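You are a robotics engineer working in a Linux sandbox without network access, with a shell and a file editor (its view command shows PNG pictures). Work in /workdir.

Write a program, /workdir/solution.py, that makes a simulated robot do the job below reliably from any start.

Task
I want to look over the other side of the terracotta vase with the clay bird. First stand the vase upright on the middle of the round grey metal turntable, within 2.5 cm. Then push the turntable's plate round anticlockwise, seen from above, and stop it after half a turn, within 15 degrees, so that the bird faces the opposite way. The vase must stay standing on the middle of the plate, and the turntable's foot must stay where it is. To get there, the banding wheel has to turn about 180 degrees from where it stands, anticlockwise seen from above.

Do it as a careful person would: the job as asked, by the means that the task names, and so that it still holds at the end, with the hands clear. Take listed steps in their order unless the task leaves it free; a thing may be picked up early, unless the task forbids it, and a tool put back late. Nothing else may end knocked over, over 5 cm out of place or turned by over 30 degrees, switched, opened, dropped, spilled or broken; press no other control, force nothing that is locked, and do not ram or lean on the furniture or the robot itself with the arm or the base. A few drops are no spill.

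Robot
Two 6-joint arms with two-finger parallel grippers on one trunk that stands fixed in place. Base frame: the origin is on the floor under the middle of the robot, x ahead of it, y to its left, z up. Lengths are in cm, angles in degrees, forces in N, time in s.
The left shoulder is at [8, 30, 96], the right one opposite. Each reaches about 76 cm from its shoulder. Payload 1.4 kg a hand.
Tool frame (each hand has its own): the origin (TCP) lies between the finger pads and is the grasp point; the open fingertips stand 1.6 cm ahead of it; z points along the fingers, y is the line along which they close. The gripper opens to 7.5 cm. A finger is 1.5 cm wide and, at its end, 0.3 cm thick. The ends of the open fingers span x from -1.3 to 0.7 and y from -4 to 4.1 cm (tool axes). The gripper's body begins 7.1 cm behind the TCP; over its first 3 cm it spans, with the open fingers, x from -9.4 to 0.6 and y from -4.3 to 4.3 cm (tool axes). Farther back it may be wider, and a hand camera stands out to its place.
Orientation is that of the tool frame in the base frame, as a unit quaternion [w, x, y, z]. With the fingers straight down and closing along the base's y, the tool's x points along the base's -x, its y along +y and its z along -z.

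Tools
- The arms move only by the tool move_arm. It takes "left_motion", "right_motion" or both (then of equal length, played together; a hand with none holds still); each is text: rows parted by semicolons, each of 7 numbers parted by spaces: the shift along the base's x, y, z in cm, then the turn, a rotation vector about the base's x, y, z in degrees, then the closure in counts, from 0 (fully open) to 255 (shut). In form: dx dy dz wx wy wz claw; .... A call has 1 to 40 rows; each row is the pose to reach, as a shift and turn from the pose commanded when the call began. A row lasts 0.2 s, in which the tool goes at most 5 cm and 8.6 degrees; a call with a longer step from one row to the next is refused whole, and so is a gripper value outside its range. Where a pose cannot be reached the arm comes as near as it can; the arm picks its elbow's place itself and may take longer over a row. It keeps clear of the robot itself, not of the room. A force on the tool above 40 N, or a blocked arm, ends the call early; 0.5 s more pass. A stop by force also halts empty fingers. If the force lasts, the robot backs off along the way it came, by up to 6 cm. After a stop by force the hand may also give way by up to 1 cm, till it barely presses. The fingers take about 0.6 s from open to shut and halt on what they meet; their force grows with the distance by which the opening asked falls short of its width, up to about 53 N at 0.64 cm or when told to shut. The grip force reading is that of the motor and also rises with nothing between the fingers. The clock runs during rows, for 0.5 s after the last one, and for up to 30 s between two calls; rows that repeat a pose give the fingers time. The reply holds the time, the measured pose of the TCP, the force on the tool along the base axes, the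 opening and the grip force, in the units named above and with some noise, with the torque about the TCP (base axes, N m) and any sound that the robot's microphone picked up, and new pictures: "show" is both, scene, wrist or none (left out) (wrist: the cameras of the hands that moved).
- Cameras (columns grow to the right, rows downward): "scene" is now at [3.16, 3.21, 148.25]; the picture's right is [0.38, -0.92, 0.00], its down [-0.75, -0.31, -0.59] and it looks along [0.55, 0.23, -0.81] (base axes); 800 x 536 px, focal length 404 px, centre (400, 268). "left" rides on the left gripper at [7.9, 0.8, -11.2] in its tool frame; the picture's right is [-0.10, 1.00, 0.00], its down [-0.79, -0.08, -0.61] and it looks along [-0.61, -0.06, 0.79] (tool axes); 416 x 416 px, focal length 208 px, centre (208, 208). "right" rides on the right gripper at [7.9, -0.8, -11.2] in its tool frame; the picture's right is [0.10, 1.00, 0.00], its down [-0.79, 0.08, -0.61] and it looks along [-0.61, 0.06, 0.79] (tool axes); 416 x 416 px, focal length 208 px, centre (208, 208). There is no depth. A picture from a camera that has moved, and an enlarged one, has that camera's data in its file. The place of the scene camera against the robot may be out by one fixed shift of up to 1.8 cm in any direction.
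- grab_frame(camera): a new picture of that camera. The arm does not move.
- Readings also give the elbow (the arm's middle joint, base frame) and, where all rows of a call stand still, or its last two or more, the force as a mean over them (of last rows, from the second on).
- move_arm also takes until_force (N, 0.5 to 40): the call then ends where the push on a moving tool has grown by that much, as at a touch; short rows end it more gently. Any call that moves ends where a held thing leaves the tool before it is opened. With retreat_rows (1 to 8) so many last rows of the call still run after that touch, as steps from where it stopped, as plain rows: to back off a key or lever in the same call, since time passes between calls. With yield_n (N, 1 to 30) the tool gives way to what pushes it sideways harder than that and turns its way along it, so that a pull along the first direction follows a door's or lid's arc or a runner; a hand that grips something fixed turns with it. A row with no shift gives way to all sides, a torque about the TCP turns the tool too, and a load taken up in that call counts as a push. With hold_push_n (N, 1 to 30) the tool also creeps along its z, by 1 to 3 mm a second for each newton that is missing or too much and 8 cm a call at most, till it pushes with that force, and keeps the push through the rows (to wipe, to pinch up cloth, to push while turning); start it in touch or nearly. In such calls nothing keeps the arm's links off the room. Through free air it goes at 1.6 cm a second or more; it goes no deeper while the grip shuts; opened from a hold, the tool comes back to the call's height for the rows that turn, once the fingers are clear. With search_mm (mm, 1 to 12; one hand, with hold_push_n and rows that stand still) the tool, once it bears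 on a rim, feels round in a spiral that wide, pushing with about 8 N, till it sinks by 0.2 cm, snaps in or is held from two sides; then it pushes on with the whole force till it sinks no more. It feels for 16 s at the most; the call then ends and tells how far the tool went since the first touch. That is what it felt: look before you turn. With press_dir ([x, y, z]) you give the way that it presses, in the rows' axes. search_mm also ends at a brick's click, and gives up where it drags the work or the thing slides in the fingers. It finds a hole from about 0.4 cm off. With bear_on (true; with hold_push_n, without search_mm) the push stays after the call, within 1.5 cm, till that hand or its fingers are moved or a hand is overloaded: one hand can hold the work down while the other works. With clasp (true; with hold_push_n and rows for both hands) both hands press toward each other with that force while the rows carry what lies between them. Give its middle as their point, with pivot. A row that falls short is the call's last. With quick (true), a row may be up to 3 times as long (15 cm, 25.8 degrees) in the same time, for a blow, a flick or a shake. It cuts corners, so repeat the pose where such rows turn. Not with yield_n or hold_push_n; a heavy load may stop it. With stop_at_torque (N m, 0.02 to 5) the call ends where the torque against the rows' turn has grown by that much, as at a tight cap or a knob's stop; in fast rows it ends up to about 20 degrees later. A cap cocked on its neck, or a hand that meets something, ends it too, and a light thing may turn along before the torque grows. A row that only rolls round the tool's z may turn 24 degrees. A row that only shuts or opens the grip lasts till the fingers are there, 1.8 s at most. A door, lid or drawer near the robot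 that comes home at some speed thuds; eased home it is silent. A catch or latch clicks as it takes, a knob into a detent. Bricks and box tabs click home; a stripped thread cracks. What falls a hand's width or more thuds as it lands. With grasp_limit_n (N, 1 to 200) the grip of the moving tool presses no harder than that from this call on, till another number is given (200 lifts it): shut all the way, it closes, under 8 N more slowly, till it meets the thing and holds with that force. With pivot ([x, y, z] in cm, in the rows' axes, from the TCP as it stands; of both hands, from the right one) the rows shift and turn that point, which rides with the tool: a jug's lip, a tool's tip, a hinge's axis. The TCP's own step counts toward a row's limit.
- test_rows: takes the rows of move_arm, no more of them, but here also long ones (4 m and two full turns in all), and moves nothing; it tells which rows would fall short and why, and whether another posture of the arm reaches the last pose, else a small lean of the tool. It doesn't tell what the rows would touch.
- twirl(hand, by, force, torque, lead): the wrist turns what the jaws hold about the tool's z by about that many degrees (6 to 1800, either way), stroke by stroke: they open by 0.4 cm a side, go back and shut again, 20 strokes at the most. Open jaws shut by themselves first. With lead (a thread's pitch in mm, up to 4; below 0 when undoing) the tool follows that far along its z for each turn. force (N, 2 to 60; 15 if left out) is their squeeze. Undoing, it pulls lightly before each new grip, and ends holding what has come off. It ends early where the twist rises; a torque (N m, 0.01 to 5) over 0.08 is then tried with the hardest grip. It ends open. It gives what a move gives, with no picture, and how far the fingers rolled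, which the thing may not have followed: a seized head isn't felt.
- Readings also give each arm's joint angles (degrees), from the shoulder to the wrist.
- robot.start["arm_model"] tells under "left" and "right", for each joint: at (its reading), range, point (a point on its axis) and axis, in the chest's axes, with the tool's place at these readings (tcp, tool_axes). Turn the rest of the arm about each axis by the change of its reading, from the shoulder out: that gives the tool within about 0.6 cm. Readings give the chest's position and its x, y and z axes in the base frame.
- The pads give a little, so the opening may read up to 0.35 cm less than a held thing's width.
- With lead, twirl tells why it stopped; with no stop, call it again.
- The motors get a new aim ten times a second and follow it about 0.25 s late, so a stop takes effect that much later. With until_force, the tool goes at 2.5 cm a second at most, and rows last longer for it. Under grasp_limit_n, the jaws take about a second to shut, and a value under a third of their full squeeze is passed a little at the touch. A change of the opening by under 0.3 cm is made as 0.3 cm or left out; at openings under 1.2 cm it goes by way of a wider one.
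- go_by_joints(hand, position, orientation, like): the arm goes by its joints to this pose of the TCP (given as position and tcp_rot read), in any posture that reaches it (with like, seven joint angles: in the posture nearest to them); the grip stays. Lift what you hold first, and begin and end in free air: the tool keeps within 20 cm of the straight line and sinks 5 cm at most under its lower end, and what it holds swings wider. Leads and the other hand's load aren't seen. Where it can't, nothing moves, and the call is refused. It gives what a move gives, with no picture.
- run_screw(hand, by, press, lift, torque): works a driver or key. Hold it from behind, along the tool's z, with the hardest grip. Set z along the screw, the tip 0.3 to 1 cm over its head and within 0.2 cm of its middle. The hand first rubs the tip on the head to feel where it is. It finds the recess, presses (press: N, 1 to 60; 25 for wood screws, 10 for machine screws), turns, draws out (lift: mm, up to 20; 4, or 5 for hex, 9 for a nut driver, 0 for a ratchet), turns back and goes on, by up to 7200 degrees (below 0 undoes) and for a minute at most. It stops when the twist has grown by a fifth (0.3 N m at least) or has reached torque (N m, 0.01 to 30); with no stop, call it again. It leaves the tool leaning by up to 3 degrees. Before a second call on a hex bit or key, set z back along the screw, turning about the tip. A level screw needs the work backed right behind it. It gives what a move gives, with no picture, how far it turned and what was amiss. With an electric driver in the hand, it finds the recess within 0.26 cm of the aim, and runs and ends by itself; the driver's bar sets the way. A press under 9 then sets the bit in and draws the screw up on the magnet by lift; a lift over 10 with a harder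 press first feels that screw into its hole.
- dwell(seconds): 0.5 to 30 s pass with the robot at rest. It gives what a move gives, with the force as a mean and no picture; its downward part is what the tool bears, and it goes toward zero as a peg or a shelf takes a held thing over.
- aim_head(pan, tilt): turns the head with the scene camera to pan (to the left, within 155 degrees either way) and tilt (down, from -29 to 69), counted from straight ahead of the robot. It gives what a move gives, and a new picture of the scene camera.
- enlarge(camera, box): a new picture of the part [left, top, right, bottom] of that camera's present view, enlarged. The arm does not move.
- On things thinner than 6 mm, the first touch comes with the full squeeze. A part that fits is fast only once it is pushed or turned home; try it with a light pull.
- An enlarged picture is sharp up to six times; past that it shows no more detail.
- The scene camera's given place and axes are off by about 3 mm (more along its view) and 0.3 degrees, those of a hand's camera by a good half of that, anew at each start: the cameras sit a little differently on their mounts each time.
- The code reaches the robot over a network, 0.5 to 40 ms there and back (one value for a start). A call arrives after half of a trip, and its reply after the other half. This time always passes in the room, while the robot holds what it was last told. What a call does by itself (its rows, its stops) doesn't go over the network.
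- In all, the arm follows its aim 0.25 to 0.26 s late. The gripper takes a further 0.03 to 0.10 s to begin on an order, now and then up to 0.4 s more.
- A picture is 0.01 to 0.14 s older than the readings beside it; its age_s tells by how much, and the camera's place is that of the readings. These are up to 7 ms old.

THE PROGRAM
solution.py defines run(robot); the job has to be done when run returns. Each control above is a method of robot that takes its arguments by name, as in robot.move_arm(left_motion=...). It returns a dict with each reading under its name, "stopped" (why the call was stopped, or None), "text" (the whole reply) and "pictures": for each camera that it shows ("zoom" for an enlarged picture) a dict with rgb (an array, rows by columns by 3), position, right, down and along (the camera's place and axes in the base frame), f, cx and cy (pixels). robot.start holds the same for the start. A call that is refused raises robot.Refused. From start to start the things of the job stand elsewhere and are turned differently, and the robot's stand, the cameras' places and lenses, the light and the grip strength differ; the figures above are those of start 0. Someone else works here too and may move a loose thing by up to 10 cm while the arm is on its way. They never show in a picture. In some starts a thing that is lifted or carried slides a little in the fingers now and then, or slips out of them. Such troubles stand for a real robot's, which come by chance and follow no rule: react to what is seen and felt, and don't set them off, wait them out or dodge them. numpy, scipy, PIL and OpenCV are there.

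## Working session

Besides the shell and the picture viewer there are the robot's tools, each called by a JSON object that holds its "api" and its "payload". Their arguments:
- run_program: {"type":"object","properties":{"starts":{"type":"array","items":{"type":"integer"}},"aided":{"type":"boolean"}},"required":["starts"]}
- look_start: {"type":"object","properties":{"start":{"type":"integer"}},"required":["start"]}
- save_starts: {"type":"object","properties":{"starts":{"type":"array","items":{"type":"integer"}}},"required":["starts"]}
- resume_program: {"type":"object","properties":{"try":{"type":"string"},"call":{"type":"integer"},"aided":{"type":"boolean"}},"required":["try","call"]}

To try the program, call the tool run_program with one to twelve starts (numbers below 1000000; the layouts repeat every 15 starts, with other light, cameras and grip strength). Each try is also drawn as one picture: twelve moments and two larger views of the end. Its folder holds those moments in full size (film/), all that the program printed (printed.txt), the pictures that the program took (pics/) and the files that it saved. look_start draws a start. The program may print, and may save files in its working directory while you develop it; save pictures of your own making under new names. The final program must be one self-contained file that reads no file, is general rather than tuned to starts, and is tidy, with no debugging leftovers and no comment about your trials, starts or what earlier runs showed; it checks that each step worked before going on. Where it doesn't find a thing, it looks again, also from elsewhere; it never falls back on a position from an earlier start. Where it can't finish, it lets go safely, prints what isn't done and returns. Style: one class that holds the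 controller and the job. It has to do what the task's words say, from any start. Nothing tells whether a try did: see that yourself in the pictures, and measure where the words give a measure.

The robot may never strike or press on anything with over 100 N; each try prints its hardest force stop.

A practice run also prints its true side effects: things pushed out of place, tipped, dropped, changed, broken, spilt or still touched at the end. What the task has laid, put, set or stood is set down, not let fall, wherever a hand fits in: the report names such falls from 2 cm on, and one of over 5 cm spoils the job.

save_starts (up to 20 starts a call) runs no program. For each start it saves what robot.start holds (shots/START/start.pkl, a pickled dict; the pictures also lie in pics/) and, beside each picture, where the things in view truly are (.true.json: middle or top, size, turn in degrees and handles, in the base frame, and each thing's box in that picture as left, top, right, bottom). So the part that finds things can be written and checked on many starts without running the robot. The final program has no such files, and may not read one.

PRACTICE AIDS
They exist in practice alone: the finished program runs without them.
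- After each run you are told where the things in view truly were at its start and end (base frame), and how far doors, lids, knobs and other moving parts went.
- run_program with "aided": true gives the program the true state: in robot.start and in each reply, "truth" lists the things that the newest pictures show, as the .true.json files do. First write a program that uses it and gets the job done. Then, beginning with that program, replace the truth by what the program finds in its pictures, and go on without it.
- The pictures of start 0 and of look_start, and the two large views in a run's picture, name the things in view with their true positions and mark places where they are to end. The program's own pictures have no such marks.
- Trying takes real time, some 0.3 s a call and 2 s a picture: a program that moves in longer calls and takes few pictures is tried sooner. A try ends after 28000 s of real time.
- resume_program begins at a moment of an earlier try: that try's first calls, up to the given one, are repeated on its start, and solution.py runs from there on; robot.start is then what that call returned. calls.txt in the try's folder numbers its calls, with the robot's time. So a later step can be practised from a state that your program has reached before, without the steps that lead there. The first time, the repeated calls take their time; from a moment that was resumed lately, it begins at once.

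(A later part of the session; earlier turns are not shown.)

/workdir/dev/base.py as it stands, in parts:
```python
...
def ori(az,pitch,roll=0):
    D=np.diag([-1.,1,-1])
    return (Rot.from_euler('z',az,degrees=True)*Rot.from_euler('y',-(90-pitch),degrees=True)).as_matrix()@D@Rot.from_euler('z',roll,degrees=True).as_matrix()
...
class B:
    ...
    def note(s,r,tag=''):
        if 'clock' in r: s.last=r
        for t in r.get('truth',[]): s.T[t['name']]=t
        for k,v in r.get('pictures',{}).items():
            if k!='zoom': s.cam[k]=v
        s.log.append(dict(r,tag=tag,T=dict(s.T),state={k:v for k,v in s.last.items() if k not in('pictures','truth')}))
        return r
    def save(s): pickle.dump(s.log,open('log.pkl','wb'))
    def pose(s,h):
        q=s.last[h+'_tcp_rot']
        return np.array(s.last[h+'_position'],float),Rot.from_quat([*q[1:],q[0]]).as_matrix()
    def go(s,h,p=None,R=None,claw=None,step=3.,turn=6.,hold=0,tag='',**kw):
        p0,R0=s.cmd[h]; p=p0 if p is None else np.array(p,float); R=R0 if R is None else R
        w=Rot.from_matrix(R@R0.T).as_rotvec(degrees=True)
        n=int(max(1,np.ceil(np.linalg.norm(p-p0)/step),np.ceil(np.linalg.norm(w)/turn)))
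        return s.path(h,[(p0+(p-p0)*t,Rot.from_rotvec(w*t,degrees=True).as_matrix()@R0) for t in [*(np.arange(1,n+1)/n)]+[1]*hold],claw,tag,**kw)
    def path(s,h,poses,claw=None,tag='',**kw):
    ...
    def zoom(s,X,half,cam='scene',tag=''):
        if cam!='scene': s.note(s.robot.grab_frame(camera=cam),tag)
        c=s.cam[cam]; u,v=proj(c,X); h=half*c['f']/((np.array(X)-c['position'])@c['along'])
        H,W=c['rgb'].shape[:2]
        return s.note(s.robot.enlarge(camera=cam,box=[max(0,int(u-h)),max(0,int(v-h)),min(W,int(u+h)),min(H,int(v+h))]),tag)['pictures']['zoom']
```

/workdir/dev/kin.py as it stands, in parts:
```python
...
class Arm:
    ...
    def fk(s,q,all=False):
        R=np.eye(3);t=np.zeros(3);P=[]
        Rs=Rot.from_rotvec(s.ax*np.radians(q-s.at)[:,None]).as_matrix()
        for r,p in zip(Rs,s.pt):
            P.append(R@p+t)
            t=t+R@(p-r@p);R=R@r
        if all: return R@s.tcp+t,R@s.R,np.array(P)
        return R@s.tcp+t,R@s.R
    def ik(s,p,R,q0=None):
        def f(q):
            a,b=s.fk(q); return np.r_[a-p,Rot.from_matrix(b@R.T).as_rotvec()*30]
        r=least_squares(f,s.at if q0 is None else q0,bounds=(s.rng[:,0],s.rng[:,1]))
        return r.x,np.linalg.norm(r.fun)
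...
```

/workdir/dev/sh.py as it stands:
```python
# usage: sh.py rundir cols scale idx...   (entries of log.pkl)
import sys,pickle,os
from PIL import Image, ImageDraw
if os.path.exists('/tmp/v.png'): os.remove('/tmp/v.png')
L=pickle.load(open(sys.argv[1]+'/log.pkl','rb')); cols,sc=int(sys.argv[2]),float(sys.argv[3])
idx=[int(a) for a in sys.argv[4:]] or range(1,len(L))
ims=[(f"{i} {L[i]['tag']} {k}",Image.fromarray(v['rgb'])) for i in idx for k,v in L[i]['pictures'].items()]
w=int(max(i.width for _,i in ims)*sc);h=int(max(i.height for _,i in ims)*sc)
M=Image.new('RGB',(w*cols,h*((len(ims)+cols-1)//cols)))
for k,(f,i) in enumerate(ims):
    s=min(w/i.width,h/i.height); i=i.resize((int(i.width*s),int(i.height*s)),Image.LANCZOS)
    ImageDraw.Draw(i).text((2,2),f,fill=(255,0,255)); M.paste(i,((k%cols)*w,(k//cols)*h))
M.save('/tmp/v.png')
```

View /tmp/v.png

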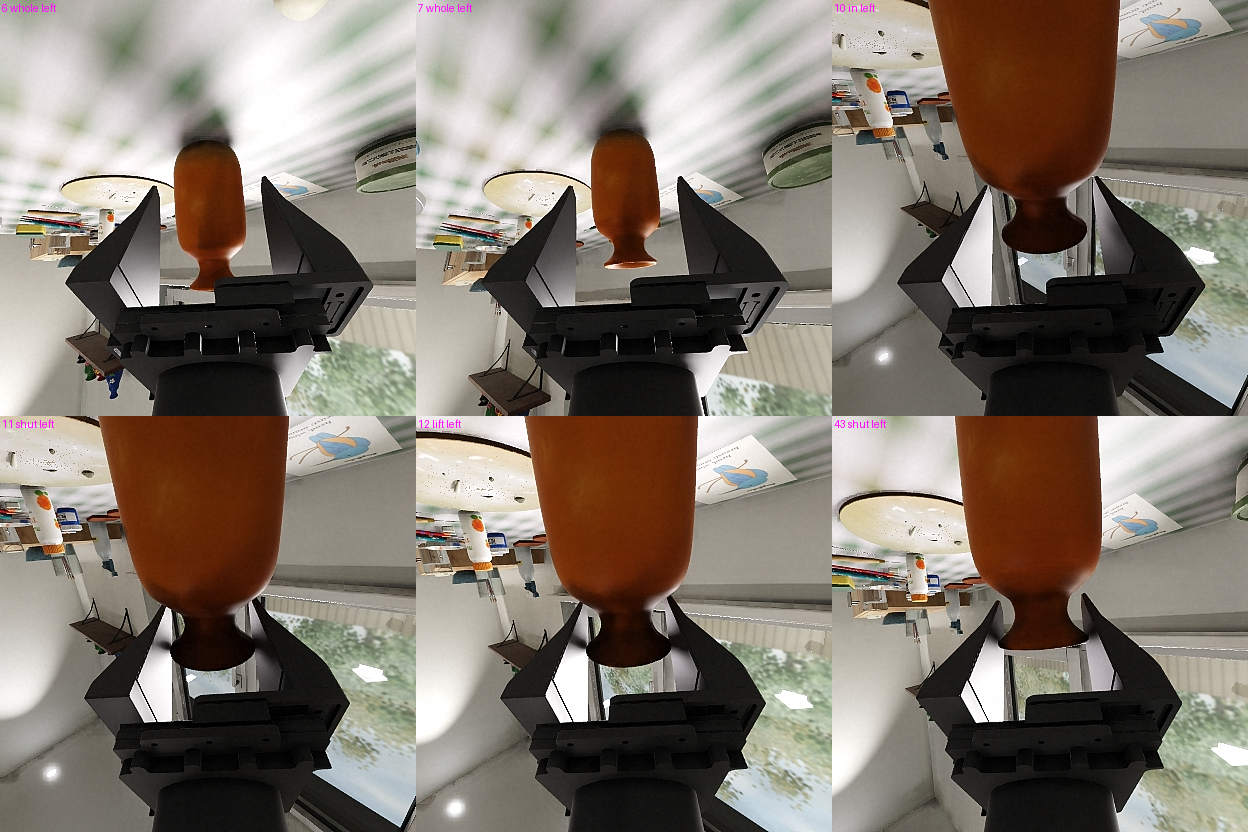

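```bash
cd /workdir; cat > dev/stiff.py <<'E'
import sys; sys.path.insert(0,'dev')
from base import *
from kin import Arm
import re
from scipy.optimize import least_squares
d=sys.argv[1]; h=sys.argv[2]
L=pickle.load(open(d+'/log.pkl','rb')); A=Arm(L[0],h)
rows={int(l.split()[0]):l for l in open(d+'/printed.txt') if l[0].isdigit() and f' {h[0]} t ' in l}
D=[]
for i,l in rows.items():
    m=re.search(r'err \[(.*?)\] \[(.*?)\]',l); ep,er=[np.array(x.split(),float) for x in m.groups()]
    e=L[i]; q=np.array(e[h+'_joint angles'])[A.idx]; p,R,P=A.fk(q,True)
    qc,_=A.ik(p-ep,Rot.from_rotvec(-er,degrees=True).as_matrix()@R,q)
    J=[]
    for k in range(6):
        a,b=A.fk(q+np.eye(6)[k]*.01); J.append(np.r_[(a-p)/100,Rot.from_matrix(b@R.T).as_rotvec()]/np.radians(.01))
    J=np.array(J).T
    D.append((np.radians(q-qc),J.T@np.r_[e[h+'_contact_force'],e[h+'_moment']],np.linalg.inv(J),e['tag']))
def f(x): return np.array([np.degrees(dq+Ji@x[6:12]*.01-t/x[:6]) for dq,t,Ji,_ in D])
s=least_squares(lambda x:f(x).ravel(),np.r_[80,80,80,20,20,20,np.zeros(6)],loss='soft_l1',f_scale=.2)
print(s.x); print(f(s.x).std(0))
for (dq,t,Ji,tag),r in list(zip(D,f(s.x)))[:int(sys.argv[3])]: print(tag,np.degrees(dq+Ji@s.x[6:12]*.01),t)
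E
python3 dev/stiff.py runs/004_start3 left 20
```

```text
[46463653.97       96.55      119.2  70621075.04      485.96       51.95        0.1         0.01        0.09       -0.11       -0.43       -0.05]
[0.16 0.36 0.26 1.29 0.27 0.12]
up [ 0.05 -0.08  0.56 -0.48 -0.22  0.14] [ 0.17  1.35  2.09  1.13 -0.29  0.23]
park [-0.71  0.   -0.34  0.17 -1.21 -0.39] [-0.21 -0.36 -1.16 -0.7   0.12 -0.09]
whole [-0.18 -0.53  0.48  0.03  0.07 -0.18] [-0.24 -0.29  0.43  0.43  0.14  0.02]
whole [-0.16 -0.22  0.39 -0.55  0.17 -0.  ] [0.06 0.67 2.58 1.72 0.02 0.02]
pre [ 0.02 -0.32 -0.24  0.01  0.05  0.04] [-0.68 -0.97 -0.34 -0.34  0.27 -0.12]
in [ 0.01 -0.46  0.52 -0.77  0.11  0.12] [ 0.28 -0.41  0.4   0.01 -0.09  0.03]
in [-0.07 -0.25  0.32 -0.62  0.02  0.1 ] [-0.29 -0.31  0.62  0.11  0.11 -0.03]
shut [-0.11 -0.29  0.32 -0.33 -0.11  0.16] [ 0.31 -0.28  0.66  0.14 -0.11  0.09]
lift [-0.08  2.08  1.32  2.97 -0.08  0.22] [-0.21  2.9   2.54  1.33  0.08  0.02]
down [-0.07 -0.59 -0.2   0.81 -0.07  0.16] [ 0.48 -1.24 -0.8  -0.52 -0.19  0.07]
open [-0.04 -0.28 -0.19  0.18 -0.1   0.09] [-0.41 -0.78 -0.85 -0.38  0.13  0.01]
back [ 0.07  0.86 -0.6   0.02  0.01  0.11] [-0.27 -0.08 -1.03 -0.29  0.09 -0.06]
pre [ 0.09  0.74 -0.41  0.12  0.03  0.11] [-0.23  0.67 -0.23  0.17  0.07 -0.03]
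in [ 0.09 -0.12  0.15 -0.9   0.02  0.13] [-0.02 -0.73  0.35 -0.09 -0.01  0.  ]
in [ 0.1  -0.24  0.03 -0.25  0.03  0.13] [ 0.29 -0.43  0.39  0.04 -0.1   0.02]
shut [ 0.04  0.02 -0.02 -0.29  0.04  0.2 ] [ 0.15 -0.07  0.45  0.06 -0.06  0.07]
lift [0.05 1.84 1.48 3.37 0.05 0.24] [-0.17  2.77  2.42  1.26  0.1   0.04]
down [ 0.02 -0.23 -0.29  0.38  0.12  0.12] [ 0.51 -1.06 -0.85 -0.49 -0.18  0.06]
open [ 0.08 -0.31 -0.36  0.63  0.19  0.14] [ 0.15 -0.14 -0.19 -0.07 -0.03  0.05]
back [-0.04  0.33 -0.74  0.94 -0.1   0.07] [-0.14  0.51 -0.65 -0.02  0.07 -0.06]
```

```bash
cd /workdir; sed -n '1,/^def ori/p' dev/kin.py | head -n -1 > dev/kin_only.py; cat >> dev/kin_only.py <<'E'
K=np.array([80,80,80,10,10,10.])
def sag(A,p,R,F,at=None):
    q,e=A.ik(p,R)
    p0,R0=A.fk(q); J=[]
    for k in range(6):
        a,b=A.fk(q+np.eye(6)[k]*.01); J.append((a-p0)/100/np.radians(.01))
    dq=np.degrees(np.array(J)@np.array(F)/K)
    p1,R1=A.fk(q-dq)
    if e>.1: print('unreach',p,e)
    return p+p1-p0,R1@R0.T@R
E
cat > dev/e3.py <<'E'
def run(robot):
    s=B(robot); A=Arm(robot.start,'left'); AR=Arm(robot.start,'right')
    def lip():
        V=s.T['bird vase']; return np.array([*V['centre'][:2],V['foot_top_z'][0]+17.1])
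    W=np.array(s.T['banding wheel plate']['top'])
    p,R=s.pose('left')
    s.go('left',[p[0],p[1],100],tag='up')
    s.go('left',[33,42,106],ori(20,30),tag='park')
    s.note(robot.aim_head(pan=10,tilt=52))
    N=lip(); s.zoom(N-[0,0,8],11); s.zoom(W,11)
    az=-25; R=ori(az,25); u=ori(az,0)[:,2]
    G=N+u*.5+[0,0,-1.9]
    s.go('left',G-u*9+[0,0,10],R,tag='pre')
    s.go('left',G-u*9,R,tag='pre',show='wrist')
    s.go('left',G,R,step=1,tag='in',hold=1)
    s.go('left',claw=255,hold=3,tag='shut',show='wrist')
    w=5.
    def line(a,b,w0,w1,n,hold=2): return [sag(A,a+(b-a)*t,R,[0,0,-(w0+(w1-w0)*t)]) for t in [*(np.arange(1,n+1)/n)]+[1]*hold]
    s.path('left',line(G,G,0,w,6),tag='load')
    H=G+[0,0,11]
    s.path('left',line(G,G+[0,0,3],w,w,4),tag='lift')
    s.path('left',line(G+[0,0,3],H,w,w,8),tag='lift',show='wrist')
    P=W+[0,0,17.1]+G-N; H2=P+[0,0,2.8]
    s.path('left',line(H,H2,w,w,20),tag='carry',show='wrist')
    s.zoom(W+[0,0,8],14)
    s.path('left',line(H2,P+[0,0,1],w,w,4),tag='lower')
    s.path('left',line(P+[0,0,1],P,w,w,4),tag='lower')
    s.path('left',line(P,P,w,0,8),tag='unload',show='wrist')
    s.go('left',claw=0,hold=3,tag='open')
    s.go('left',P-u*9,R,step=1.5,tag='back',show='wrist')
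    s.go('left',[33,35,106],ori(0,30),tag='park')
    s.zoom(W+[0,0,6],14)
    a0=np.degrees(np.arctan2(W[1]+30,W[0]-6))
    def tip(a,dz,F):
        R=ori(a0+a*.7,30); t=W-7.5*ori(a0+a,0)[:,2]+[0,0,dz]
        return sag(AR,t-R@[0.6,0,1.5],R,[0,0,F])
    s.go('right',[38,-28,94],ori(10,40),claw=255)
    for k in range(2):
        s.go('right',*tip(-45,3,0),tag='over')
        s.path('right',[tip(-45,z,0) for z in (2,1,.5,0)],tag='touch')
        s.path('right',[tip(-45,0,f) for f in (1,2,3,3)],tag='press')
        if k==0: s.zoom(W+[0,0,6],14)
        for a in (-45,-15,15):
            s.path('right',[tip(a+b,0,3) for b in np.arange(3,31,3)],tag='drag',show='wrist' if a==-15 else 'none')
        if k==0: s.zoom(W+[0,0,6],14)
        s.path('right',[tip(45,0,f) for f in (2,1,0)]+[tip(45,z,0) for z in (.5,1,2,3)],tag='off')
        s.path('right',[tip(a,3,0) for a in np.arange(45,-46,-9)],tag='return')
        s.zoom(W+[0,0,6],14)
    s.go('right',[36,-28,94],ori(10,40))
    s.save()
E
cat dev/base.py dev/kin_only.py dev/e3.py > solution.py
```

```text
(no output)
```

{"api": "run_program", "payload": {"starts": [3], "aided": true}}

```text
start 3: the program ran to its end; ended at 76 s after 43 calls; force stops 0; side effects: none; picture: runs/005_start3/film.png
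truly, at the start (base frame, cm): bird vase middle [53.6, 31.3, 85.0], turned 138.0 degrees; banding wheel plate top [46.7, -1.4, 84.5], turned -46.0 degrees; banding wheel middle [46.7, -1.4, 83.8], turned to -0.0 degrees (shut 0.0, open 360.0); clay ball middle [35.0, 36.6, 77.5]; clay tub lid middle [55.6, 58.5, 81.4], turned -36.0 degrees; desk fan speed dial middle [38.4, 76.4, 81.0], turned to 0.0 degrees (shut 0.0, open 120.0); small round clay cutter middle [11.1, 61.5, 77.3], turned -46.0 degrees; large round clay cutter middle [17.3, 70.9, 77.3], turned -46.0 degrees; clay tub middle [55.6, 58.5, 78.9], turned -36.0 degrees; fan rotor middle [39.5, 79.1, 102.8], turned to 0.0 degrees (shut 0.0, open 180.0); desk fan middle [41.0, 82.9, 96.2], turned -22.0 degrees; banding wheel stand middle [46.7, -1.4, 79.2], turned -46.0 degrees; right table drawer middle [68.9, -21.7, 67.8], slid to 0.0 (shut 0.0, open 25.0); kingfisher sketch middle [74.9, 47.9, 76.3], its own corners [[62.4, 44.8, 76.3], [73.5, 35.1, 76.3], [87.3, 50.9, 76.3], [76.2, 60.7, 76.3]], 100% lying open
truly, at the end (base frame, cm): bird vase middle [46.9, -1.0, 93.2], turned 138.0 degrees; banding wheel plate top [46.7, -1.4, 84.5], turned -45.0 degrees; banding wheel middle [46.7, -1.4, 83.8], turned to 0.7 degrees (shut 0.0, open 360.0); clay ball middle [35.0, 36.6, 77.5]; banding wheel stand middle [46.7, -1.4, 79.2], turned -46.0 degrees; clay tub lid middle [55.6, 58.5, 81.4], turned -36.0 degrees; right table drawer middle [68.9, -21.7, 67.8], slid to 0.0 (shut 0.0, open 25.0); clay tub middle [55.6, 58.5, 78.9], turned -36.0 degrees; small round clay cutter middle [11.1, 61.5, 77.3], turned -46.0 degrees; fan rotor middle [39.5, 79.1, 102.8], turned to 0.0 degrees (shut 0.0, open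 180.0)
truly, parts that move: banding wheel turns from 0 (shut) to 360 (open) degrees: -0 at the start, -0 to 0.7 on the way, 0.7 at the end; desk fan speed dial turns from 0 (shut) to 120 (open) degrees: 0 at the start, 0 to 0 on the way, 0 at the end; fan rotor turns from 0 (shut) to 180 (open) degrees: 0 at the start, 0 to 0 on the way, 0 at the end; right table drawer slides from 0 (shut) to 250 (open) mm: 0 at the start, 0 to 0 on the way, 0 at the end
38.52  0.   86.24] err [0.21 0.17 0.47] [0.12 0.2  0.32] F [0.4, 0.4, 1.4] gap 0.0 42.9 | vase [46.9, -1.0, 93.2] 138.0 0 wheel 0.6
25 press r t 45.1 p [38.23 -0.39 85.6 ] err [0.79 0.56 1.42] [ 2.3  -2.14 -0.62] F [0.5, -0.2, 3.7] gap 0.0 43.4 | vase [46.9, -1.0, 93.2] 138.0 0 wheel 0.7
27 drag r t 47.7 p [38.71 -4.19 85.66] err [1.12 1.16 1.8 ] [ 3.   -3.41 -0.63] F [0.6, 1.8, 1.3] gap 0.0 43.1 | vase [46.9, -1.0, 93.2] 138.0 0 wheel 0.7
28 drag r t 50.3 p [40.96 -7.94 85.73] err [1.07 0.69 1.87] [ 2.01 -3.95 -0.03] F [-4.2, -0.7, 2.5] gap 0.0 43.7 | vase [46.9, -1.0, 93.2] 138.0 0 wheel 0.7
29 drag r t 52.9 p [44.83 -9.74 85.87] err [0.85 0.52 1.69] [ 1.65 -3.74  0.57] F [-4.0, 0.3, 2.3] gap 0.0 42.8 | vase [46.9, -1.0, 93.2] 138.0 0 wheel 0.7
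31 off r t 54.9 p [44.81 -9.73 88.08] err [-0.2  -0.02 -0.69] [-0.37  0.49  0.19] F [-0.3, 0.2, -2.7] gap 0.0 42.7 | vase [46.9, -1.0, 93.2] 138.0 0 wheel 0.7
32 return r t 57.7 p [38.24 -0.21 88.91] err [-0.07 -0.04  0.14] [ 0.13 -0.15  0.31] F [-2.1, -5.9, -0.2] gap 0.0 43.4 | vase [46.9, -1.0, 93.2] 138.0 0 wheel 0.7
34 over r t 58.5 p [38.24 -0.2  88.92] err [-0.07 -0.03  0.15] [ 0.13 -0.15  0.31] F [-1.5, -4.1, 0.8] gap 0.0 43.0 | vase [46.9, -1.0, 93.2] 138.0 0 wheel 0.7
35 touch r t 59.9 p [38.45 -0.06 86.18] err [0.14 0.11 0.41] [ 0.29 -0.31  0.27] F [-0.2, 0.2, 2.9] gap 0.0 43.2 | vase [46.9, -1.0, 93.2] 138.0 0 wheel 0.7
36 press r t 61.2 p [38.16 -0.33 85.6 ] err [0.72 0.62 1.42] [ 2.2  -2.21 -0.67] F [0.4, 0.3, 3.2] gap 0.0 42.4 | vase [46.9, -1.0, 93.2] 138.0 0 wheel 0.7
37 drag r t 63.8 p [38.87 -4.21 85.67] err [1.28 1.14 1.81] [ 3.1  -3.39 -0.58] F [1.8, 3.3, 1.9] gap 0.0 43.0 | vase [46.9, -1.0, 93.2] 138.0 0 wheel 0.7
38 drag r t 66.4 p [41.05 -7.93 85.74] err [1.16 0.7  1.88] [ 2.14 -4.28 -0.06] F [-2.2, -0.9, 3.3] gap 0.0 43.5 | vase [46.9, -1.0, 93.2] 138.0 0 wheel 0.7
39 drag r t 69.0 p [44.84 -9.73 85.86] err [0.86 0.53 1.68] [ 1.71 -3.84  0.89] F [-5.6, 0.1, 3.8] gap 0.0 42.9 | vase [46.9, -1.0, 93.2] 138.0 0 wheel 0.7
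40 off r t 71.0 p [44.81 -9.69 88.16] err [-0.2   0.02 -0.61] [-0.38  0.79  0.16] F [-1.6, 0.3, -3.0] gap 0.0 42.9 | vase [46.9, -1.0, 93.2] 138.0 0 wheel 0.7
41 return r t 73.8 p [38.24 -0.24 88.99] err [-0.07 -0.07  0.22] [ 0.08 -0.31  0.41] F [-2.0, -6.9, -0.6] gap 0.0 43.1 | vase [46.9, -1.0, 93.2] 138.0 0 wheel 0.7
43  r t 76.3 p [ 35.66 -28.03  93.49] err [-0.34 -0.03 -0.51] [-0.19  0.61  0.07] F [0.7, 1.3, -3.4] gap 0.0 42.9 | vase [46.9, -1.0, 93.2] 138.0 0 wheel 0.7
```

```bash
cd /workdir; d=runs/005_start3; sed -n 5,19p $d/printed.txt; python3 dev/sh.py $d 3 0.62 14 22 26 28 30 33
```

```text
8 in l t 11.4 p [53.76 31.07 91.63] err [-0.29 -0.02  0.13] [ 0.01 -0.07 -0.18] F [-3.7, 1.1, 0.4] gap 7.49 0.1 | vase [53.6, 31.3, 85.0] 138.0 0 wheel -0.0
9 shut l t 12.9 p [53.78 31.04 91.64] err [-0.27 -0.05  0.14] [ 0.05 -0.14 -0.3 ] F [-3.0, -0.7, 0.6] gap 5.74 56.1 | vase [53.6, 31.4, 85.0] 138.0 0 wheel -0.0
10 load l t 15.1 p [53.99 31.12 91.93] err [-1.83 -0.01 -3.41] [-1.01  7.11  0.86] F [-3.0, 0.1, -3.5] gap 5.74 55.9 | vase [53.7, 31.3, 85.1] 138.0 0 wheel -0.0
11 lift l t 16.9 p [54.21 31.2  94.22] err [-1.49  0.09 -4.2 ] [-0.96  7.41  0.86] F [0.6, 0.0, -6.8] gap 5.74 55.7 | vase [54.0, 31.4, 87.3] 138.0 0 wheel -0.0
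12 lift l t 19.5 p [ 54.37  31.15 102.25] err [-0.95  0.11 -4.3 ] [-1.03  7.69  0.8 ] F [0.2, -1.0, -7.4] gap 5.74 55.9 | vase [54.1, 31.4, 95.4] 138.0 1 wheel -0.0
13 carry l t 24.6 p [ 47.12  -1.7  103.42] err [-1.16  0.73 -3.87] [ 4.59  5.32 -1.1 ] F [-3.4, 3.2, -5.3] gap 5.74 55.8 | vase [47.0, -1.2, 96.5] 137.0 2 wheel -0.0
15 lower l t 26.4 p [ 47.28  -1.76 102.08] err [-1.07  0.74 -3.39] [ 4.64  5.47 -0.94] F [0.2, 1.1, -1.8] gap 5.74 56.3 | vase [47.1, -1.3, 95.2] 137.0 2 wheel -0.0
16 lower l t 28.2 p [ 47.31  -1.8  101.19] err [-1.08  0.74 -3.26] [ 4.45  5.34 -0.92] F [0.0, 0.3, -1.1] gap 5.74 55.7 | vase [47.2, -1.4, 94.3] 137.0 2 wheel -0.0
17 unload l t 30.8 p [47.1  -1.59 99.99] err [-0.05  0.02  0.29] [-0.43 -0.13 -0.18] F [-0.6, 0.7, 0.2] gap 5.74 56.1 | vase [46.9, -1.1, 93.2] 138.0 1 wheel 0.6
18 open l t 32.7 p [ 47.1   -1.58 100.  ] err [-0.05  0.03  0.3 ] [-0.43 -0.13 -0.18] F [0.2, 0.3, 0.3] gap 7.49 0.2 | vase [46.9, -1.0, 93.2] 138.0 0 wheel 0.6
19 back l t 34.5 p [39.21  2.08 99.61] err [ 0.21 -0.11 -0.09] [ 0.36  0.21 -0.42] F [4.1, -3.3, 1.2] gap 7.49 0.0 | vase [46.9, -1.0, 93.2] 138.0 0 wheel 0.6
20 park l t 37.4 p [ 32.91  34.86 105.88] err [-0.09 -0.14 -0.12] [ 0.04 -0.16  0.16] F [-0.5, -2.8, -1.7] gap 7.49 0.1 | vase [46.9, -1.0, 93.2] 138.0 0 wheel 0.6
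22  r t 39.9 p [ 37.95 -28.12  94.11] err [-0.05 -0.12  0.11] [-0.1   0.67 -0.4 ] F [2.5, -0.1, 2.3] gap 0.0 42.9 | vase [46.9, -1.0, 93.2] 138.0 0 wheel 0.6
23 over r t 42.4 p [38.32 -0.33 88.96] err [ 0.01 -0.16  0.19] [0.22 0.1  0.37] F [-1.4, -6.0, 0.8] gap 0.0 43.4 | vase [46.9, -1.0, 93.2] 138.0 0 wheel 0.6
24 touch r t 43.8 p [38.52  0.   86.24] err [0.21 0.17 0.47] [0.12 0.2  0.32] F [0.4, 0.4, 1.4] gap 0.0 42.9 | vase [46.9, -1.0, 93.2] 138.0 0 wheel 0.6
```

View /tmp/v.png

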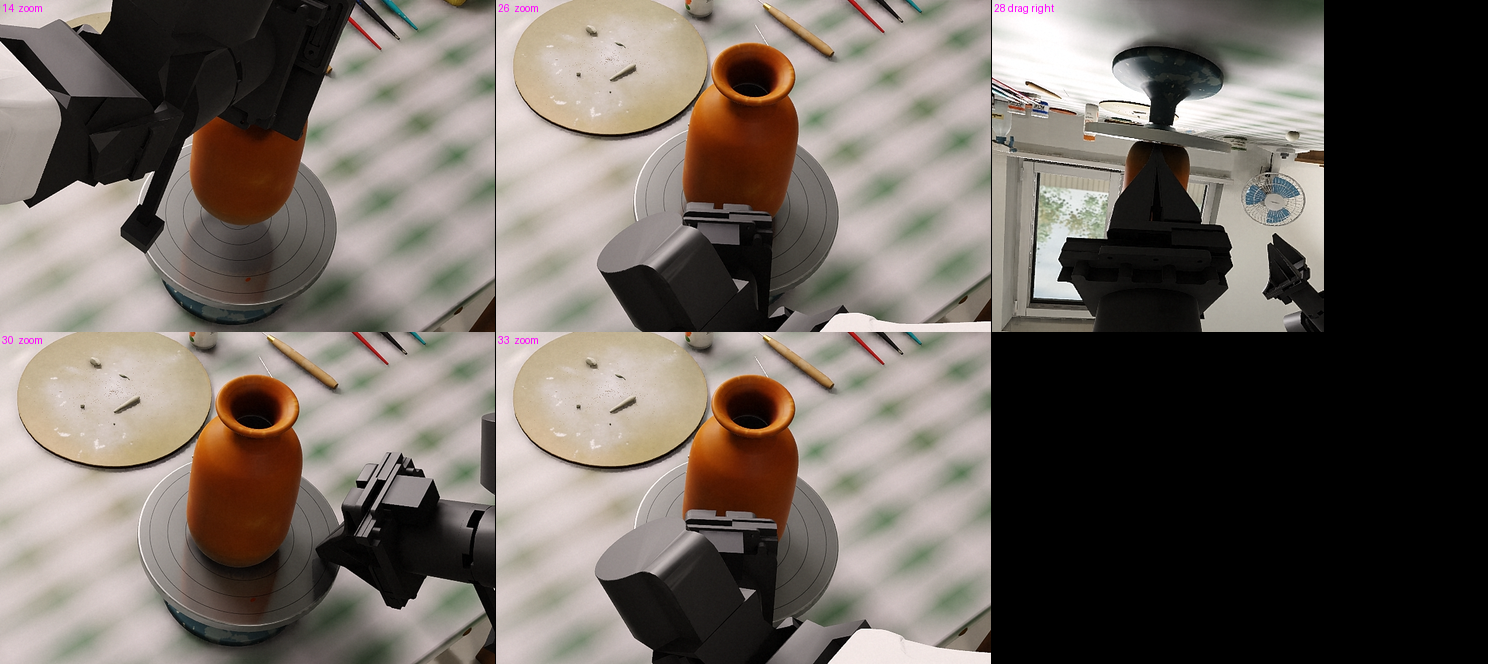

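```bash
cd /workdir; python3 - <<'E'
t=open('dev/e3.py').read()
t=t[:t.index('    for k in range(2):')].replace(",show='wrist'","")
t+='''    for F in (5,8,12):
        print('---',F)
        s.go('right',*tip(-45,3,0),tag='over')
        s.path('right',[tip(-45,z,0) for z in (2,1,.5,0)],tag='touch')
        s.path('right',[tip(-45,0,f) for f in np.linspace(0,F,8)],tag='press')
        for a in (-45,-15,15):
            s.path('right',[tip(a+b,0,F) for b in np.arange(3,31,3)],tag='drag',show='wrist' if a==-15 else 'none')
        s.zoom(W+[0,0,6],14)
        s.path('right',[tip(45,0,f) for f in np.linspace(F,0,8)]+[tip(45,z,0) for z in (.5,1,2,3)],tag='off')
        s.path('right',[tip(a,3,0) for a in np.arange(45,-46,-9)],tag='return')
    s.go('right',[36,-28,94],ori(10,40))
    s.save()
'''
open('dev/e4.py','w').write(t)
E
cat dev/base.py dev/kin_only.py dev/e4.py > solution.py
```

```text
(no output)
```

{"api": "run_program", "payload": {"starts": [3], "aided": true}}

```text
start 3: the program ran to its end; ended at 98 s after 50 calls; force stops 0; side effects: none; picture: runs/006_start3/film.png
truly, at the start (base frame, cm): bird vase middle [53.6, 31.3, 85.0], turned 138.0 degrees; banding wheel plate top [46.7, -1.4, 84.5], turned -46.0 degrees; banding wheel middle [46.7, -1.4, 83.8], turned to -0.0 degrees (shut 0.0, open 360.0); clay ball middle [35.0, 36.6, 77.5]; clay tub lid middle [55.6, 58.5, 81.4], turned -36.0 degrees; desk fan speed dial middle [38.4, 76.4, 81.0], turned to 0.0 degrees (shut 0.0, open 120.0); small round clay cutter middle [11.1, 61.5, 77.3], turned -46.0 degrees; large round clay cutter middle [17.3, 70.9, 77.3], turned -46.0 degrees; clay tub middle [55.6, 58.5, 78.9], turned -36.0 degrees; fan rotor middle [39.5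, 79.1, 102.8], turned to 0.0 degrees (shut 0.0, open 180.0); desk fan middle [41.0, 82.9, 96.2], turned -22.0 degrees; banding wheel stand middle [46.7, -1.4, 79.2], turned -46.0 degrees; right table drawer middle [68.9, -21.7, 67.8], slid to 0.0 (shut 0.0, open 25.0); kingfisher sketch middle [74.9, 47.9, 76.3], its own corners [[62.4, 44.8, 76.3], [73.5, 35.1, 76.3], [87.3, 50.9, 76.3], [76.2, 60.7, 76.3]], 100% lying open
truly, at the end (base frame, cm): bird vase middle [46.9, -0.9, 93.2], turned 145.0 degrees; banding wheel plate top [46.7, -1.4, 84.5], turned -38.0 degrees; banding wheel middle [46.7, -1.4, 83.8], turned to 8.2 degrees (shut 0.0, open 360.0); clay ball middle [35.0, 36.6, 77.5]; banding wheel stand middle [46.7, -1.4, 79.2], turned -46.0 degrees; clay tub lid middle [55.6, 58.5, 81.4], turned -36.0 degrees; right table drawer middle [68.9, -21.7, 67.8], slid to 0.0 (shut 0.0, open 25.0); clay tub middle [55.6, 58.5, 78.9], turned -36.0 degrees; small round clay cutter middle [11.1, 61.5, 77.3], turned -46.0 degrees; fan rotor middle [39.5, 79.1, 102.8], turned to 0.0 degrees (shut 0.0, open 180.0)
truly, parts that move: banding wheel turns from 0 (shut) to 360 (open) degrees: -0 at the start, -0 to 8.3 on the way, 8.2 at the end; desk fan speed dial turns from 0 (shut) to 120 (open) degrees: 0 at the start, 0 to 0 on the way, 0 at the end; fan rotor turns from 0 (shut) to 180 (open) degrees: 0 at the start, 0 to 0 on the way, 0 at the end; right table drawer slides from 0 (shut) to 250 (open) mm: 0 at the start, 0 to 0 on the way, 0 at the end
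0.07 0.14 0.35] [ 0.5  -0.14  0.13] F [2.2, 2.4, 0.8] gap 0.0 39.3 | vase [46.9, -0.9, 93.2] 145.0 0 wheel 8.2
34 press r t 64.0 p [38.08 -0.36 85.46] err [2.21 2.05 3.76] [ 6.51 -6.95 -1.52] F [0.9, 0.9, 7.0] gap 0.0 39.3 | vase [46.9, -0.9, 93.2] 145.0 0 wheel 8.3
35 drag r t 66.6 p [38.74 -4.36 85.52] err [3.27 2.78 4.57] [ 7.57 -9.18 -1.31] F [-0.1, 2.1, 5.2] gap 0.0 39.7 | vase [46.9, -0.9, 93.2] 145.0 0 wheel 8.3
36 drag r t 69.2 p [40.95 -8.01 85.58] err [3.45 2.01 4.63] [  5.81 -10.9    0.26] F [-1.9, 0.3, 7.6] gap 0.0 38.7 | vase [46.9, -0.9, 93.2] 145.0 0 wheel 8.3
37 drag r t 71.8 p [44.91 -9.73 85.7 ] err [2.83 1.51 4.  ] [ 4.28 -9.45  1.96] F [-3.6, 1.3, 7.5] gap 0.0 39.2 | vase [46.9, -0.9, 93.2] 145.0 0 wheel 8.3
39 off r t 74.8 p [44.78 -9.71 88.14] err [-0.23 -0.   -0.63] [-0.19  0.79  0.1 ] F [3.3, 1.9, -3.6] gap 0.0 39.9 | vase [46.9, -0.9, 93.2] 145.0 0 wheel 8.2
40 return r t 77.7 p [38.23 -0.3  88.93] err [-0.08 -0.13  0.16] [ 0.23 -0.31  0.37] F [-2.7, -7.2, 1.2] gap 0.0 39.2 | vase [46.9, -0.9, 93.2] 145.0 0 wheel 8.2
--- 12
41 over r t 78.5 p [38.3  -0.27 88.99] err [-0.01 -0.1   0.22] [ 0.23 -0.31  0.37] F [-1.1, -3.2, 0.5] gap 0.0 38.6 | vase [46.9, -0.9, 93.2] 145.0 0 wheel 8.2
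42 touch r t 79.8 p [38.35 -0.1  86.16] err [0.04 0.07 0.39] [ 0.23 -0.31  0.37] F [-1.6, -1.8, 2.5] gap 0.0 39.4 | vase [46.9, -0.9, 93.2] 145.0 0 wheel 8.2
43 press r t 82.0 p [37.94 -0.44 85.33] err [3.42 3.27 5.45] [  9.55 -10.29  -2.47] F [0.5, -1.4, 12.5] gap 0.0 39.3 | vase [46.9, -0.9, 93.2] 145.0 0 wheel 8.2
44 drag r t 84.7 p [38.52 -4.68 85.33] err [4.91 4.03 6.44] [ 10.9  -13.72  -1.74] F [0.3, 3.1, 8.6] gap 0.0 38.9 | vase [46.9, -0.9, 93.2] 145.0 0 wheel 8.2
45 drag r t 87.3 p [40.91 -8.05 85.39] err [5.53 3.19 6.5 ] [  8.38 -15.26   0.82] F [-3.0, 0.4, 10.4] gap 0.0 39.6 | vase [46.9, -0.9, 93.2] 145.0 0 wheel 8.2
46 drag r t 89.9 p [44.86 -9.84 85.55] err [4.46 2.24 5.67] [  6.3  -13.9    2.34] F [-0.3, 0.4, 9.4] gap 0.0 39.1 | vase [46.9, -0.9, 93.2] 145.0 0 wheel 8.2
48 off r t 92.9 p [44.72 -9.71 88.15] err [-0.29 -0.   -0.62] [-0.25  0.5   0.29] F [-0.7, 0.6, -2.7] gap 0.0 39.2 | vase [46.9, -0.9, 93.2] 145.0 0 wheel 8.2
49 return r t 95.7 p [38.31 -0.29 88.96] err [-0.   -0.12  0.19] [ 0.29 -0.31  0.27] F [-3.6, -7.2, 0.5] gap 0.0 39.8 | vase [46.9, -0.9, 93.2] 145.0 0 wheel 8.2
50  r t 98.3 p [ 35.63 -27.85  93.53] err [-0.37  0.15 -0.47] [-0.25  0.65 -0.09] F [0.0, 1.7, -2.9] gap 0.0 39.2 | vase [46.9, -0.9, 93.2] 145.0 0 wheel 8.2
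```

```bash
cd /workdir; d=runs/006_start3; sed -n '/--- 5/,/--- 8/p' $d/printed.txt | sed 's/gap.*wheel/wheel/'; python3 dev/sh.py $d 3 0.62 27 35 43 29 37 45
```

```text
--- 5
23 over r t 42.4 p [38.32 -0.27 88.97] err [ 0.01 -0.1   0.2 ] [0.18 0.1  0.21] F [-1.9, -5.8, 0.2] wheel 1.2
24 touch r t 43.8 p [38.42 -0.06 86.16] err [0.11 0.11 0.39] [ 0.44 -0.05  0.23] F [2.4, 2.2, 0.3] wheel 1.2
25 press r t 46.1 p [38.15 -0.39 85.57] err [1.32 1.12 2.41] [ 3.74 -3.94 -1.03] F [1.2, 0.7, 4.6] wheel 1.2
26 drag r t 48.7 p [38.71 -4.33 85.6 ] err [1.94 1.71 2.95] [ 4.89 -5.67 -0.61] F [1.8, 2.8, 3.1] wheel 6.3
27 drag r t 51.3 p [41.03 -7.91 85.65] err [2.06 1.26 3.  ] [ 3.35 -6.66 -0.06] F [-2.8, -0.3, 5.1] wheel 7.3
28 drag r t 53.9 p [44.81 -9.72 85.82] err [1.56 0.93 2.66] [ 2.67 -5.88  0.87] F [-3.8, 0.6, 3.7] wheel 8.2
30 off r t 56.9 p [44.7  -9.75 88.13] err [-0.31 -0.04 -0.64] [-0.24  0.57  0.16] F [-0.6, 0.9, -4.0] wheel 8.2
31 return r t 59.7 p [38.23 -0.31 88.94] err [-0.08 -0.14  0.17] [ 0.28 -0.31  0.53] F [-2.2, -6.5, 0.2] wheel 8.2
--- 8
```

```bash
cd /workdir; python3 dev/sh.py runs/006_start3 2 0.8 27 29 45 47
```

```text
(no output)
```

View /tmp/v.png

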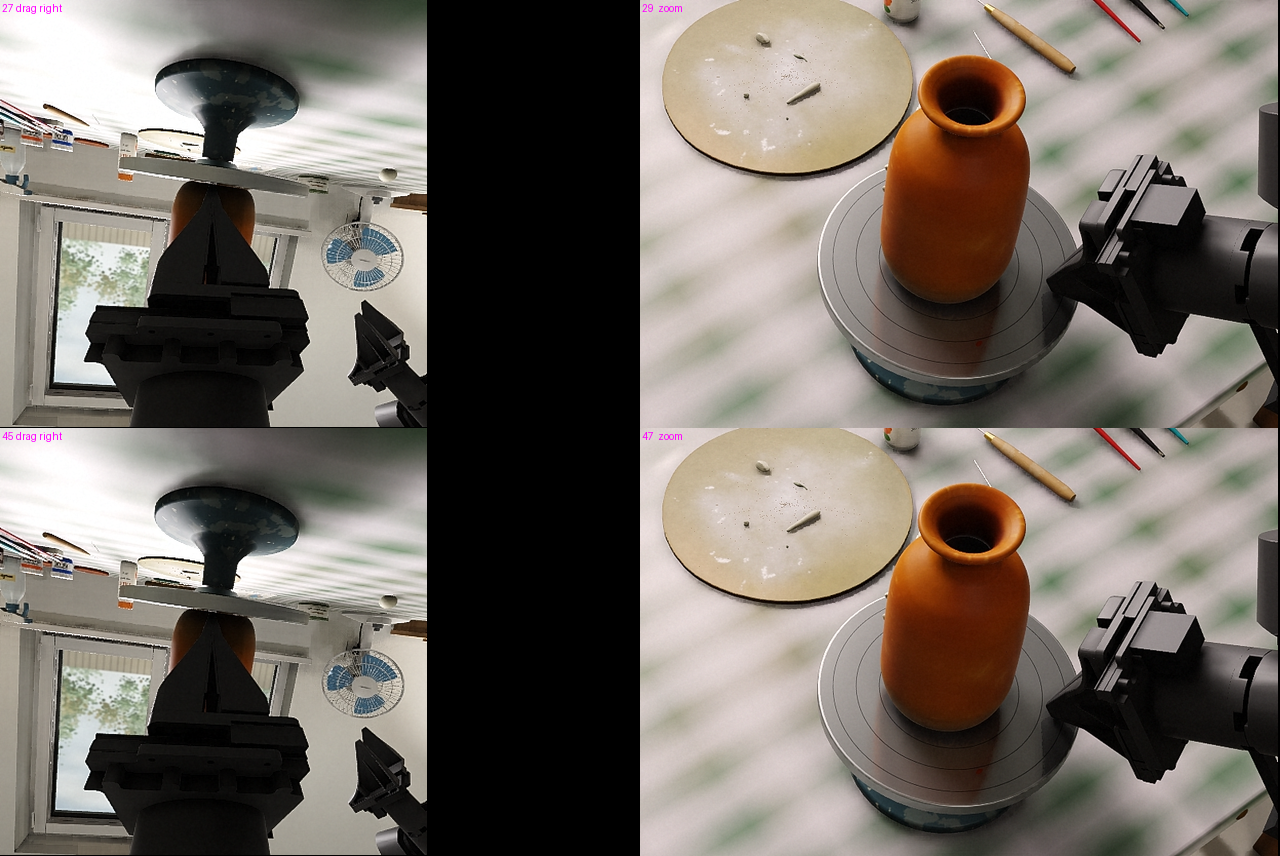

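```bash
cd /workdir; cat > dev/e5.py <<'E'
def run(robot):
    s=B(robot); AR=Arm(robot.start,'right')
    W=np.array(s.T['banding wheel plate']['top'])
    a0=np.degrees(np.arctan2(W[1]+30,W[0]-6))
    def test(name,pitch,roll,claw,off,r,F,side=False,follow=.7,step=3):
        print('---',name)
        def tip(a,d,F):
            R=ori(a0+a*follow,pitch,roll); u=ori(a0+a,0)[:,2]
            n=-u if side else np.array([0,0,1.])
            t=W-r*u+n*d-[0,0,.6*side]
            return sag(AR,t-R@off,R,n*F)
        s.go('right',[34,-16,92],ori(25,pitch,roll),claw=claw)
        if roll: s.go('right',tip(-30,1,0)[0]-ori(a0-30,0)[:,2]*5,tip(-30,1,0)[1])
        s.go('right',*tip(-30,1 if roll else 3,0),tag='over')
        s.path('right',[tip(-30,z,0) for z in (1,.5,0)]+[tip(-30,0,f) for f in np.linspace(0,F,6)],tag='press')
        for a in (-30,0):
            s.path('right',[tip(a+b,0,F) for b in np.arange(step,31,step)],tag='drag')
        s.zoom(W+[0,0,3],14)
        s.path('right',[tip(30,0,f) for f in np.linspace(F,0,6)]+[tip(30,z,0) for z in (.5,1,1.2 if roll else 3)],tag='off')
        s.go('right',s.cmd['right'][0]-ori(a0+30,0)[:,2]*5,tag='away')
    test('closed 30',30,0,255,[.6,0,1.5],7.5,4)
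    test('open 30',30,0,200,[.6,0,1.5],7.5,4)
    test('closed 60',60,0,255,[.6,0,1.5],7.5,4)
    test('closed 88',88,0,255,[0,0,1.5],7.5,4)
    test('rim',20,0,255,[-.3,0,1.5],9,4,side=True)
    test('pad',20,-90,120,[0,-2,1.4],7.3,4,follow=.7)
    s.save()
E
cat dev/base.py dev/kin_only.py dev/e5.py > solution.py; python3 -c "
import sys; sys.path.insert(0,'dev')
from base import *
print(ori(0,20,-90),ori(0,20,90))"
```

```text
[[-0.   -0.34  0.94]
 [-1.    0.    0.  ]
 [-0.   -0.94 -0.34]] [[-0.    0.34  0.94]
 [ 1.    0.    0.  ]
 [-0.    0.94 -0.34]]
```

{"api": "run_program", "payload": {"starts": [3], "aided": true}}

```text
start 3: the program ran to its end; ended at 92 s after 49 calls; force stops 0; side effects: none; picture: runs/007_start3/film.png
truly, at the start (base frame, cm): bird vase middle [53.6, 31.3, 85.0], turned 138.0 degrees; banding wheel plate top [46.7, -1.4, 84.5], turned -46.0 degrees; banding wheel middle [46.7, -1.4, 83.8], turned to -0.0 degrees (shut 0.0, open 360.0); clay ball middle [35.0, 36.6, 77.5]; clay tub lid middle [55.6, 58.5, 81.4], turned -36.0 degrees; desk fan speed dial middle [38.4, 76.4, 81.0], turned to 0.0 degrees (shut 0.0, open 120.0); small round clay cutter middle [11.1, 61.5, 77.3], turned -46.0 degrees; large round clay cutter middle [17.3, 70.9, 77.3], turned -46.0 degrees; clay tub middle [55.6, 58.5, 78.9], turned -36.0 degrees; fan rotor middle [39.5, 79.1, 102.8], turned to 0.0 degrees (shut 0.0, open 180.0); desk fan middle [41.0, 82.9, 96.2], turned -22.0 degrees; banding wheel stand middle [46.7, -1.4, 79.2], turned -46.0 degrees; right table drawer middle [68.9, -21.7, 67.8], slid to 0.0 (shut 0.0, open 25.0); kingfisher sketch middle [74.9, 47.9, 76.3], its own corners [[62.4, 44.8, 76.3],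 [73.5, 35.1, 76.3], [87.3, 50.9, 76.3], [76.2, 60.7, 76.3]], 100% lying open
truly, at the end (base frame, cm): bird vase middle [53.6, 31.3, 85.0], turned 138.0 degrees; banding wheel plate top [46.8, -1.4, 84.5], turned -169.0 degrees; banding wheel middle [46.8, -1.4, 83.8], turned to 236.6 degrees (shut 0.0, open 360.0); banding wheel stand middle [46.8, -1.4, 79.2], turned -46.0 degrees; clay ball middle [35.0, 36.6, 77.5]; clay tub lid middle [55.6, 58.5, 81.4], turned -36.0 degrees; desk fan speed dial middle [38.4, 76.4, 81.0], turned to 0.0 degrees (shut 0.0, open 120.0); small round clay cutter middle [11.1, 61.5, 77.3], turned -46.0 degrees; large round clay cutter middle [17.3, 70.9, 77.3], turned -46.0 degrees; clay tub middle [55.6, 58.5, 78.9], turned -36.0 degrees; fan rotor middle [39.5, 79.1, 102.8], turned to 0.0 degrees (shut 0.0, open 180.0); desk fan middle [41.0, 82.9, 96.2], turned -22.0 degrees; long needle middle [74.3, -3.4, 76.3], turned 29.0 degrees; needle tool middle [78.4, -4.9, 76.8], turned 50.0 degrees; rolled clay beak middle [67.0, 12.0, 77.0]; round rolling board middle [68.6, 14.0, 76.5], turned -46.0 degrees
truly, parts that move: banding wheel turns from 0 (shut) to 360 (open) degrees: -0 at the start, -0 to 237.3 on the way, 236.6 at the end; desk fan speed dial turns from 0 (shut) to 120 (open) degrees: 0 at the start, 0 to 0 on the way, 0 at the end; fan rotor turns from 0 (shut) to 180 (open) degrees: 0 at the start, 0 to 0 on the way, 0 at the end; right table drawer slides from 0 (shut) to 250 (open) mm: 0 at the start, 0 to 0 on the way, 0 at the end
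6, -0.1] gap 0.0 43.2 | vase [53.6, 31.3, 85.0] 138.0 0 wheel 114.6
--- rim
33  r t 62.0 p [ 34.07 -16.02  92.07] err [ 0.07 -0.02  0.07] [-0.3   0.05  0.18] F [4.5, -0.2, 0.8] gap 0.0 43.3 | vase [53.6, 31.3, 85.0] 138.0 0 wheel 114.6
34 over r t 63.7 p [33.32 -3.19 84.01] err [ 0.04 -0.36 -0.12] [-0.36 -0.02  0.24] F [-0.8, -3.9, 4.5] gap 0.0 43.7 | vase [53.6, 31.3, 85.0] 138.0 0 wheel 114.6
35 press r t 66.1 p [36.65 -2.64 84.69] err [-0.59 -0.08 -0.57] [-0.87  0.92  0.86] F [-2.7, -3.0, -0.3] gap 0.0 43.0 | vase [53.6, 31.3, 85.0] 138.0 0 wheel 116.3
36 drag r t 68.7 p [38.24 -7.28 84.58] err [-0.92 -0.58 -1.37] [-1.71  2.63  0.17] F [-5.2, -2.0, 0.4] gap 0.0 43.3 | vase [53.6, 31.3, 85.0] 138.0 0 wheel 143.0
37 drag r t 71.3 p [ 42.61 -10.73  85.33] err [ 0.2  -0.83  0.07] [-0.83 -0.32 -2.22] F [-5.2, -3.0, 2.4] gap 0.0 43.2 | vase [53.6, 31.3, 85.0] 138.0 0 wheel 179.0
39 off r t 73.7 p [ 40.81 -13.46  83.84] err [ 0.01  0.08 -0.29] [-0.08  0.09  0.12] F [2.9, 2.6, -3.9] gap 0.0 43.0 | vase [53.6, 31.3, 85.0] 138.0 0 wheel 176.6
40 away r t 74.7 p [ 38.71 -18.03  84.  ] err [ 0.01  0.04 -0.13] [-0.01 -0.09 -0.08] F [1.8, 2.6, -4.8] gap 0.0 43.5 | vase [53.6, 31.3, 85.0] 138.0 0 wheel 176.6
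--- pad
41  r t 78.0 p [ 34.16 -16.    92.  ] err [0.16 0.   0.  ] [0.25 0.19 0.24] F [0.9, -0.9, 3.4] gap 3.99 0.0 | vase [53.6, 31.3, 85.0] 138.0 0 wheel 176.6
42  r t 79.8 p [32.38 -3.13 84.25] err [-0.13 -0.15  0.15] [ 0.23 -0.12  0.34] F [0.8, -5.0, 3.4] gap 3.99 0.1 | vase [53.6, 31.3, 85.0] 138.0 0 wheel 176.6
43 over r t 80.7 p [37.31 -2.74 84.18] err [-0.18 -0.2   0.08] [-0.25 -0.02  0.  ] F [-3.4, -1.8, 3.8] gap 3.99 0.1 | vase [53.6, 31.3, 85.0] 138.0 0 wheel 176.6
44 press r t 83.1 p [37.17 -2.61 82.67] err [0.33 0.54 1.49] [ 2.06 -2.38 -0.41] F [-0.7, 0.3, 3.7] gap 4.03 1.1 | vase [53.6, 31.3, 85.0] 138.0 0 wheel 176.5
45 drag r t 85.7 p [38.88 -6.88 82.69] err [0.91 0.77 2.42] [ 3.28 -4.38 -0.34] F [-2.1, 0.9, 0.3] gap 4.03 1.6 | vase [53.6, 31.3, 85.0] 138.0 0 wheel 205.4
46 drag r t 88.3 p [ 42.34 -10.01  82.73] err [1.23 0.4  2.66] [ 1.97 -6.54 -0.4 ] F [-2.6, 0.2, 0.8] gap 4.03 1.4 | vase [53.6, 31.3, 85.0] 138.0 0 wheel 237.3
48 off r t 90.7 p [42.52 -9.69 84.13] err [ 0.01 -0.01 -0.17] [-0.15 -0.18 -0.04] F [0.7, 0.3, -3.9] gap 3.99 0.1 | vase [53.6, 31.3, 85.0] 138.0 0 wheel 236.6
49 away r t 91.8 p [ 40.27 -14.27  83.86] err [-0.14 -0.05 -0.44] [-0.5   0.62  0.01] F [0.7, -0.6, -1.5] gap 3.99 0.0 | vase [53.6, 31.3, 85.0] 138.0 0 wheel 236.6
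```

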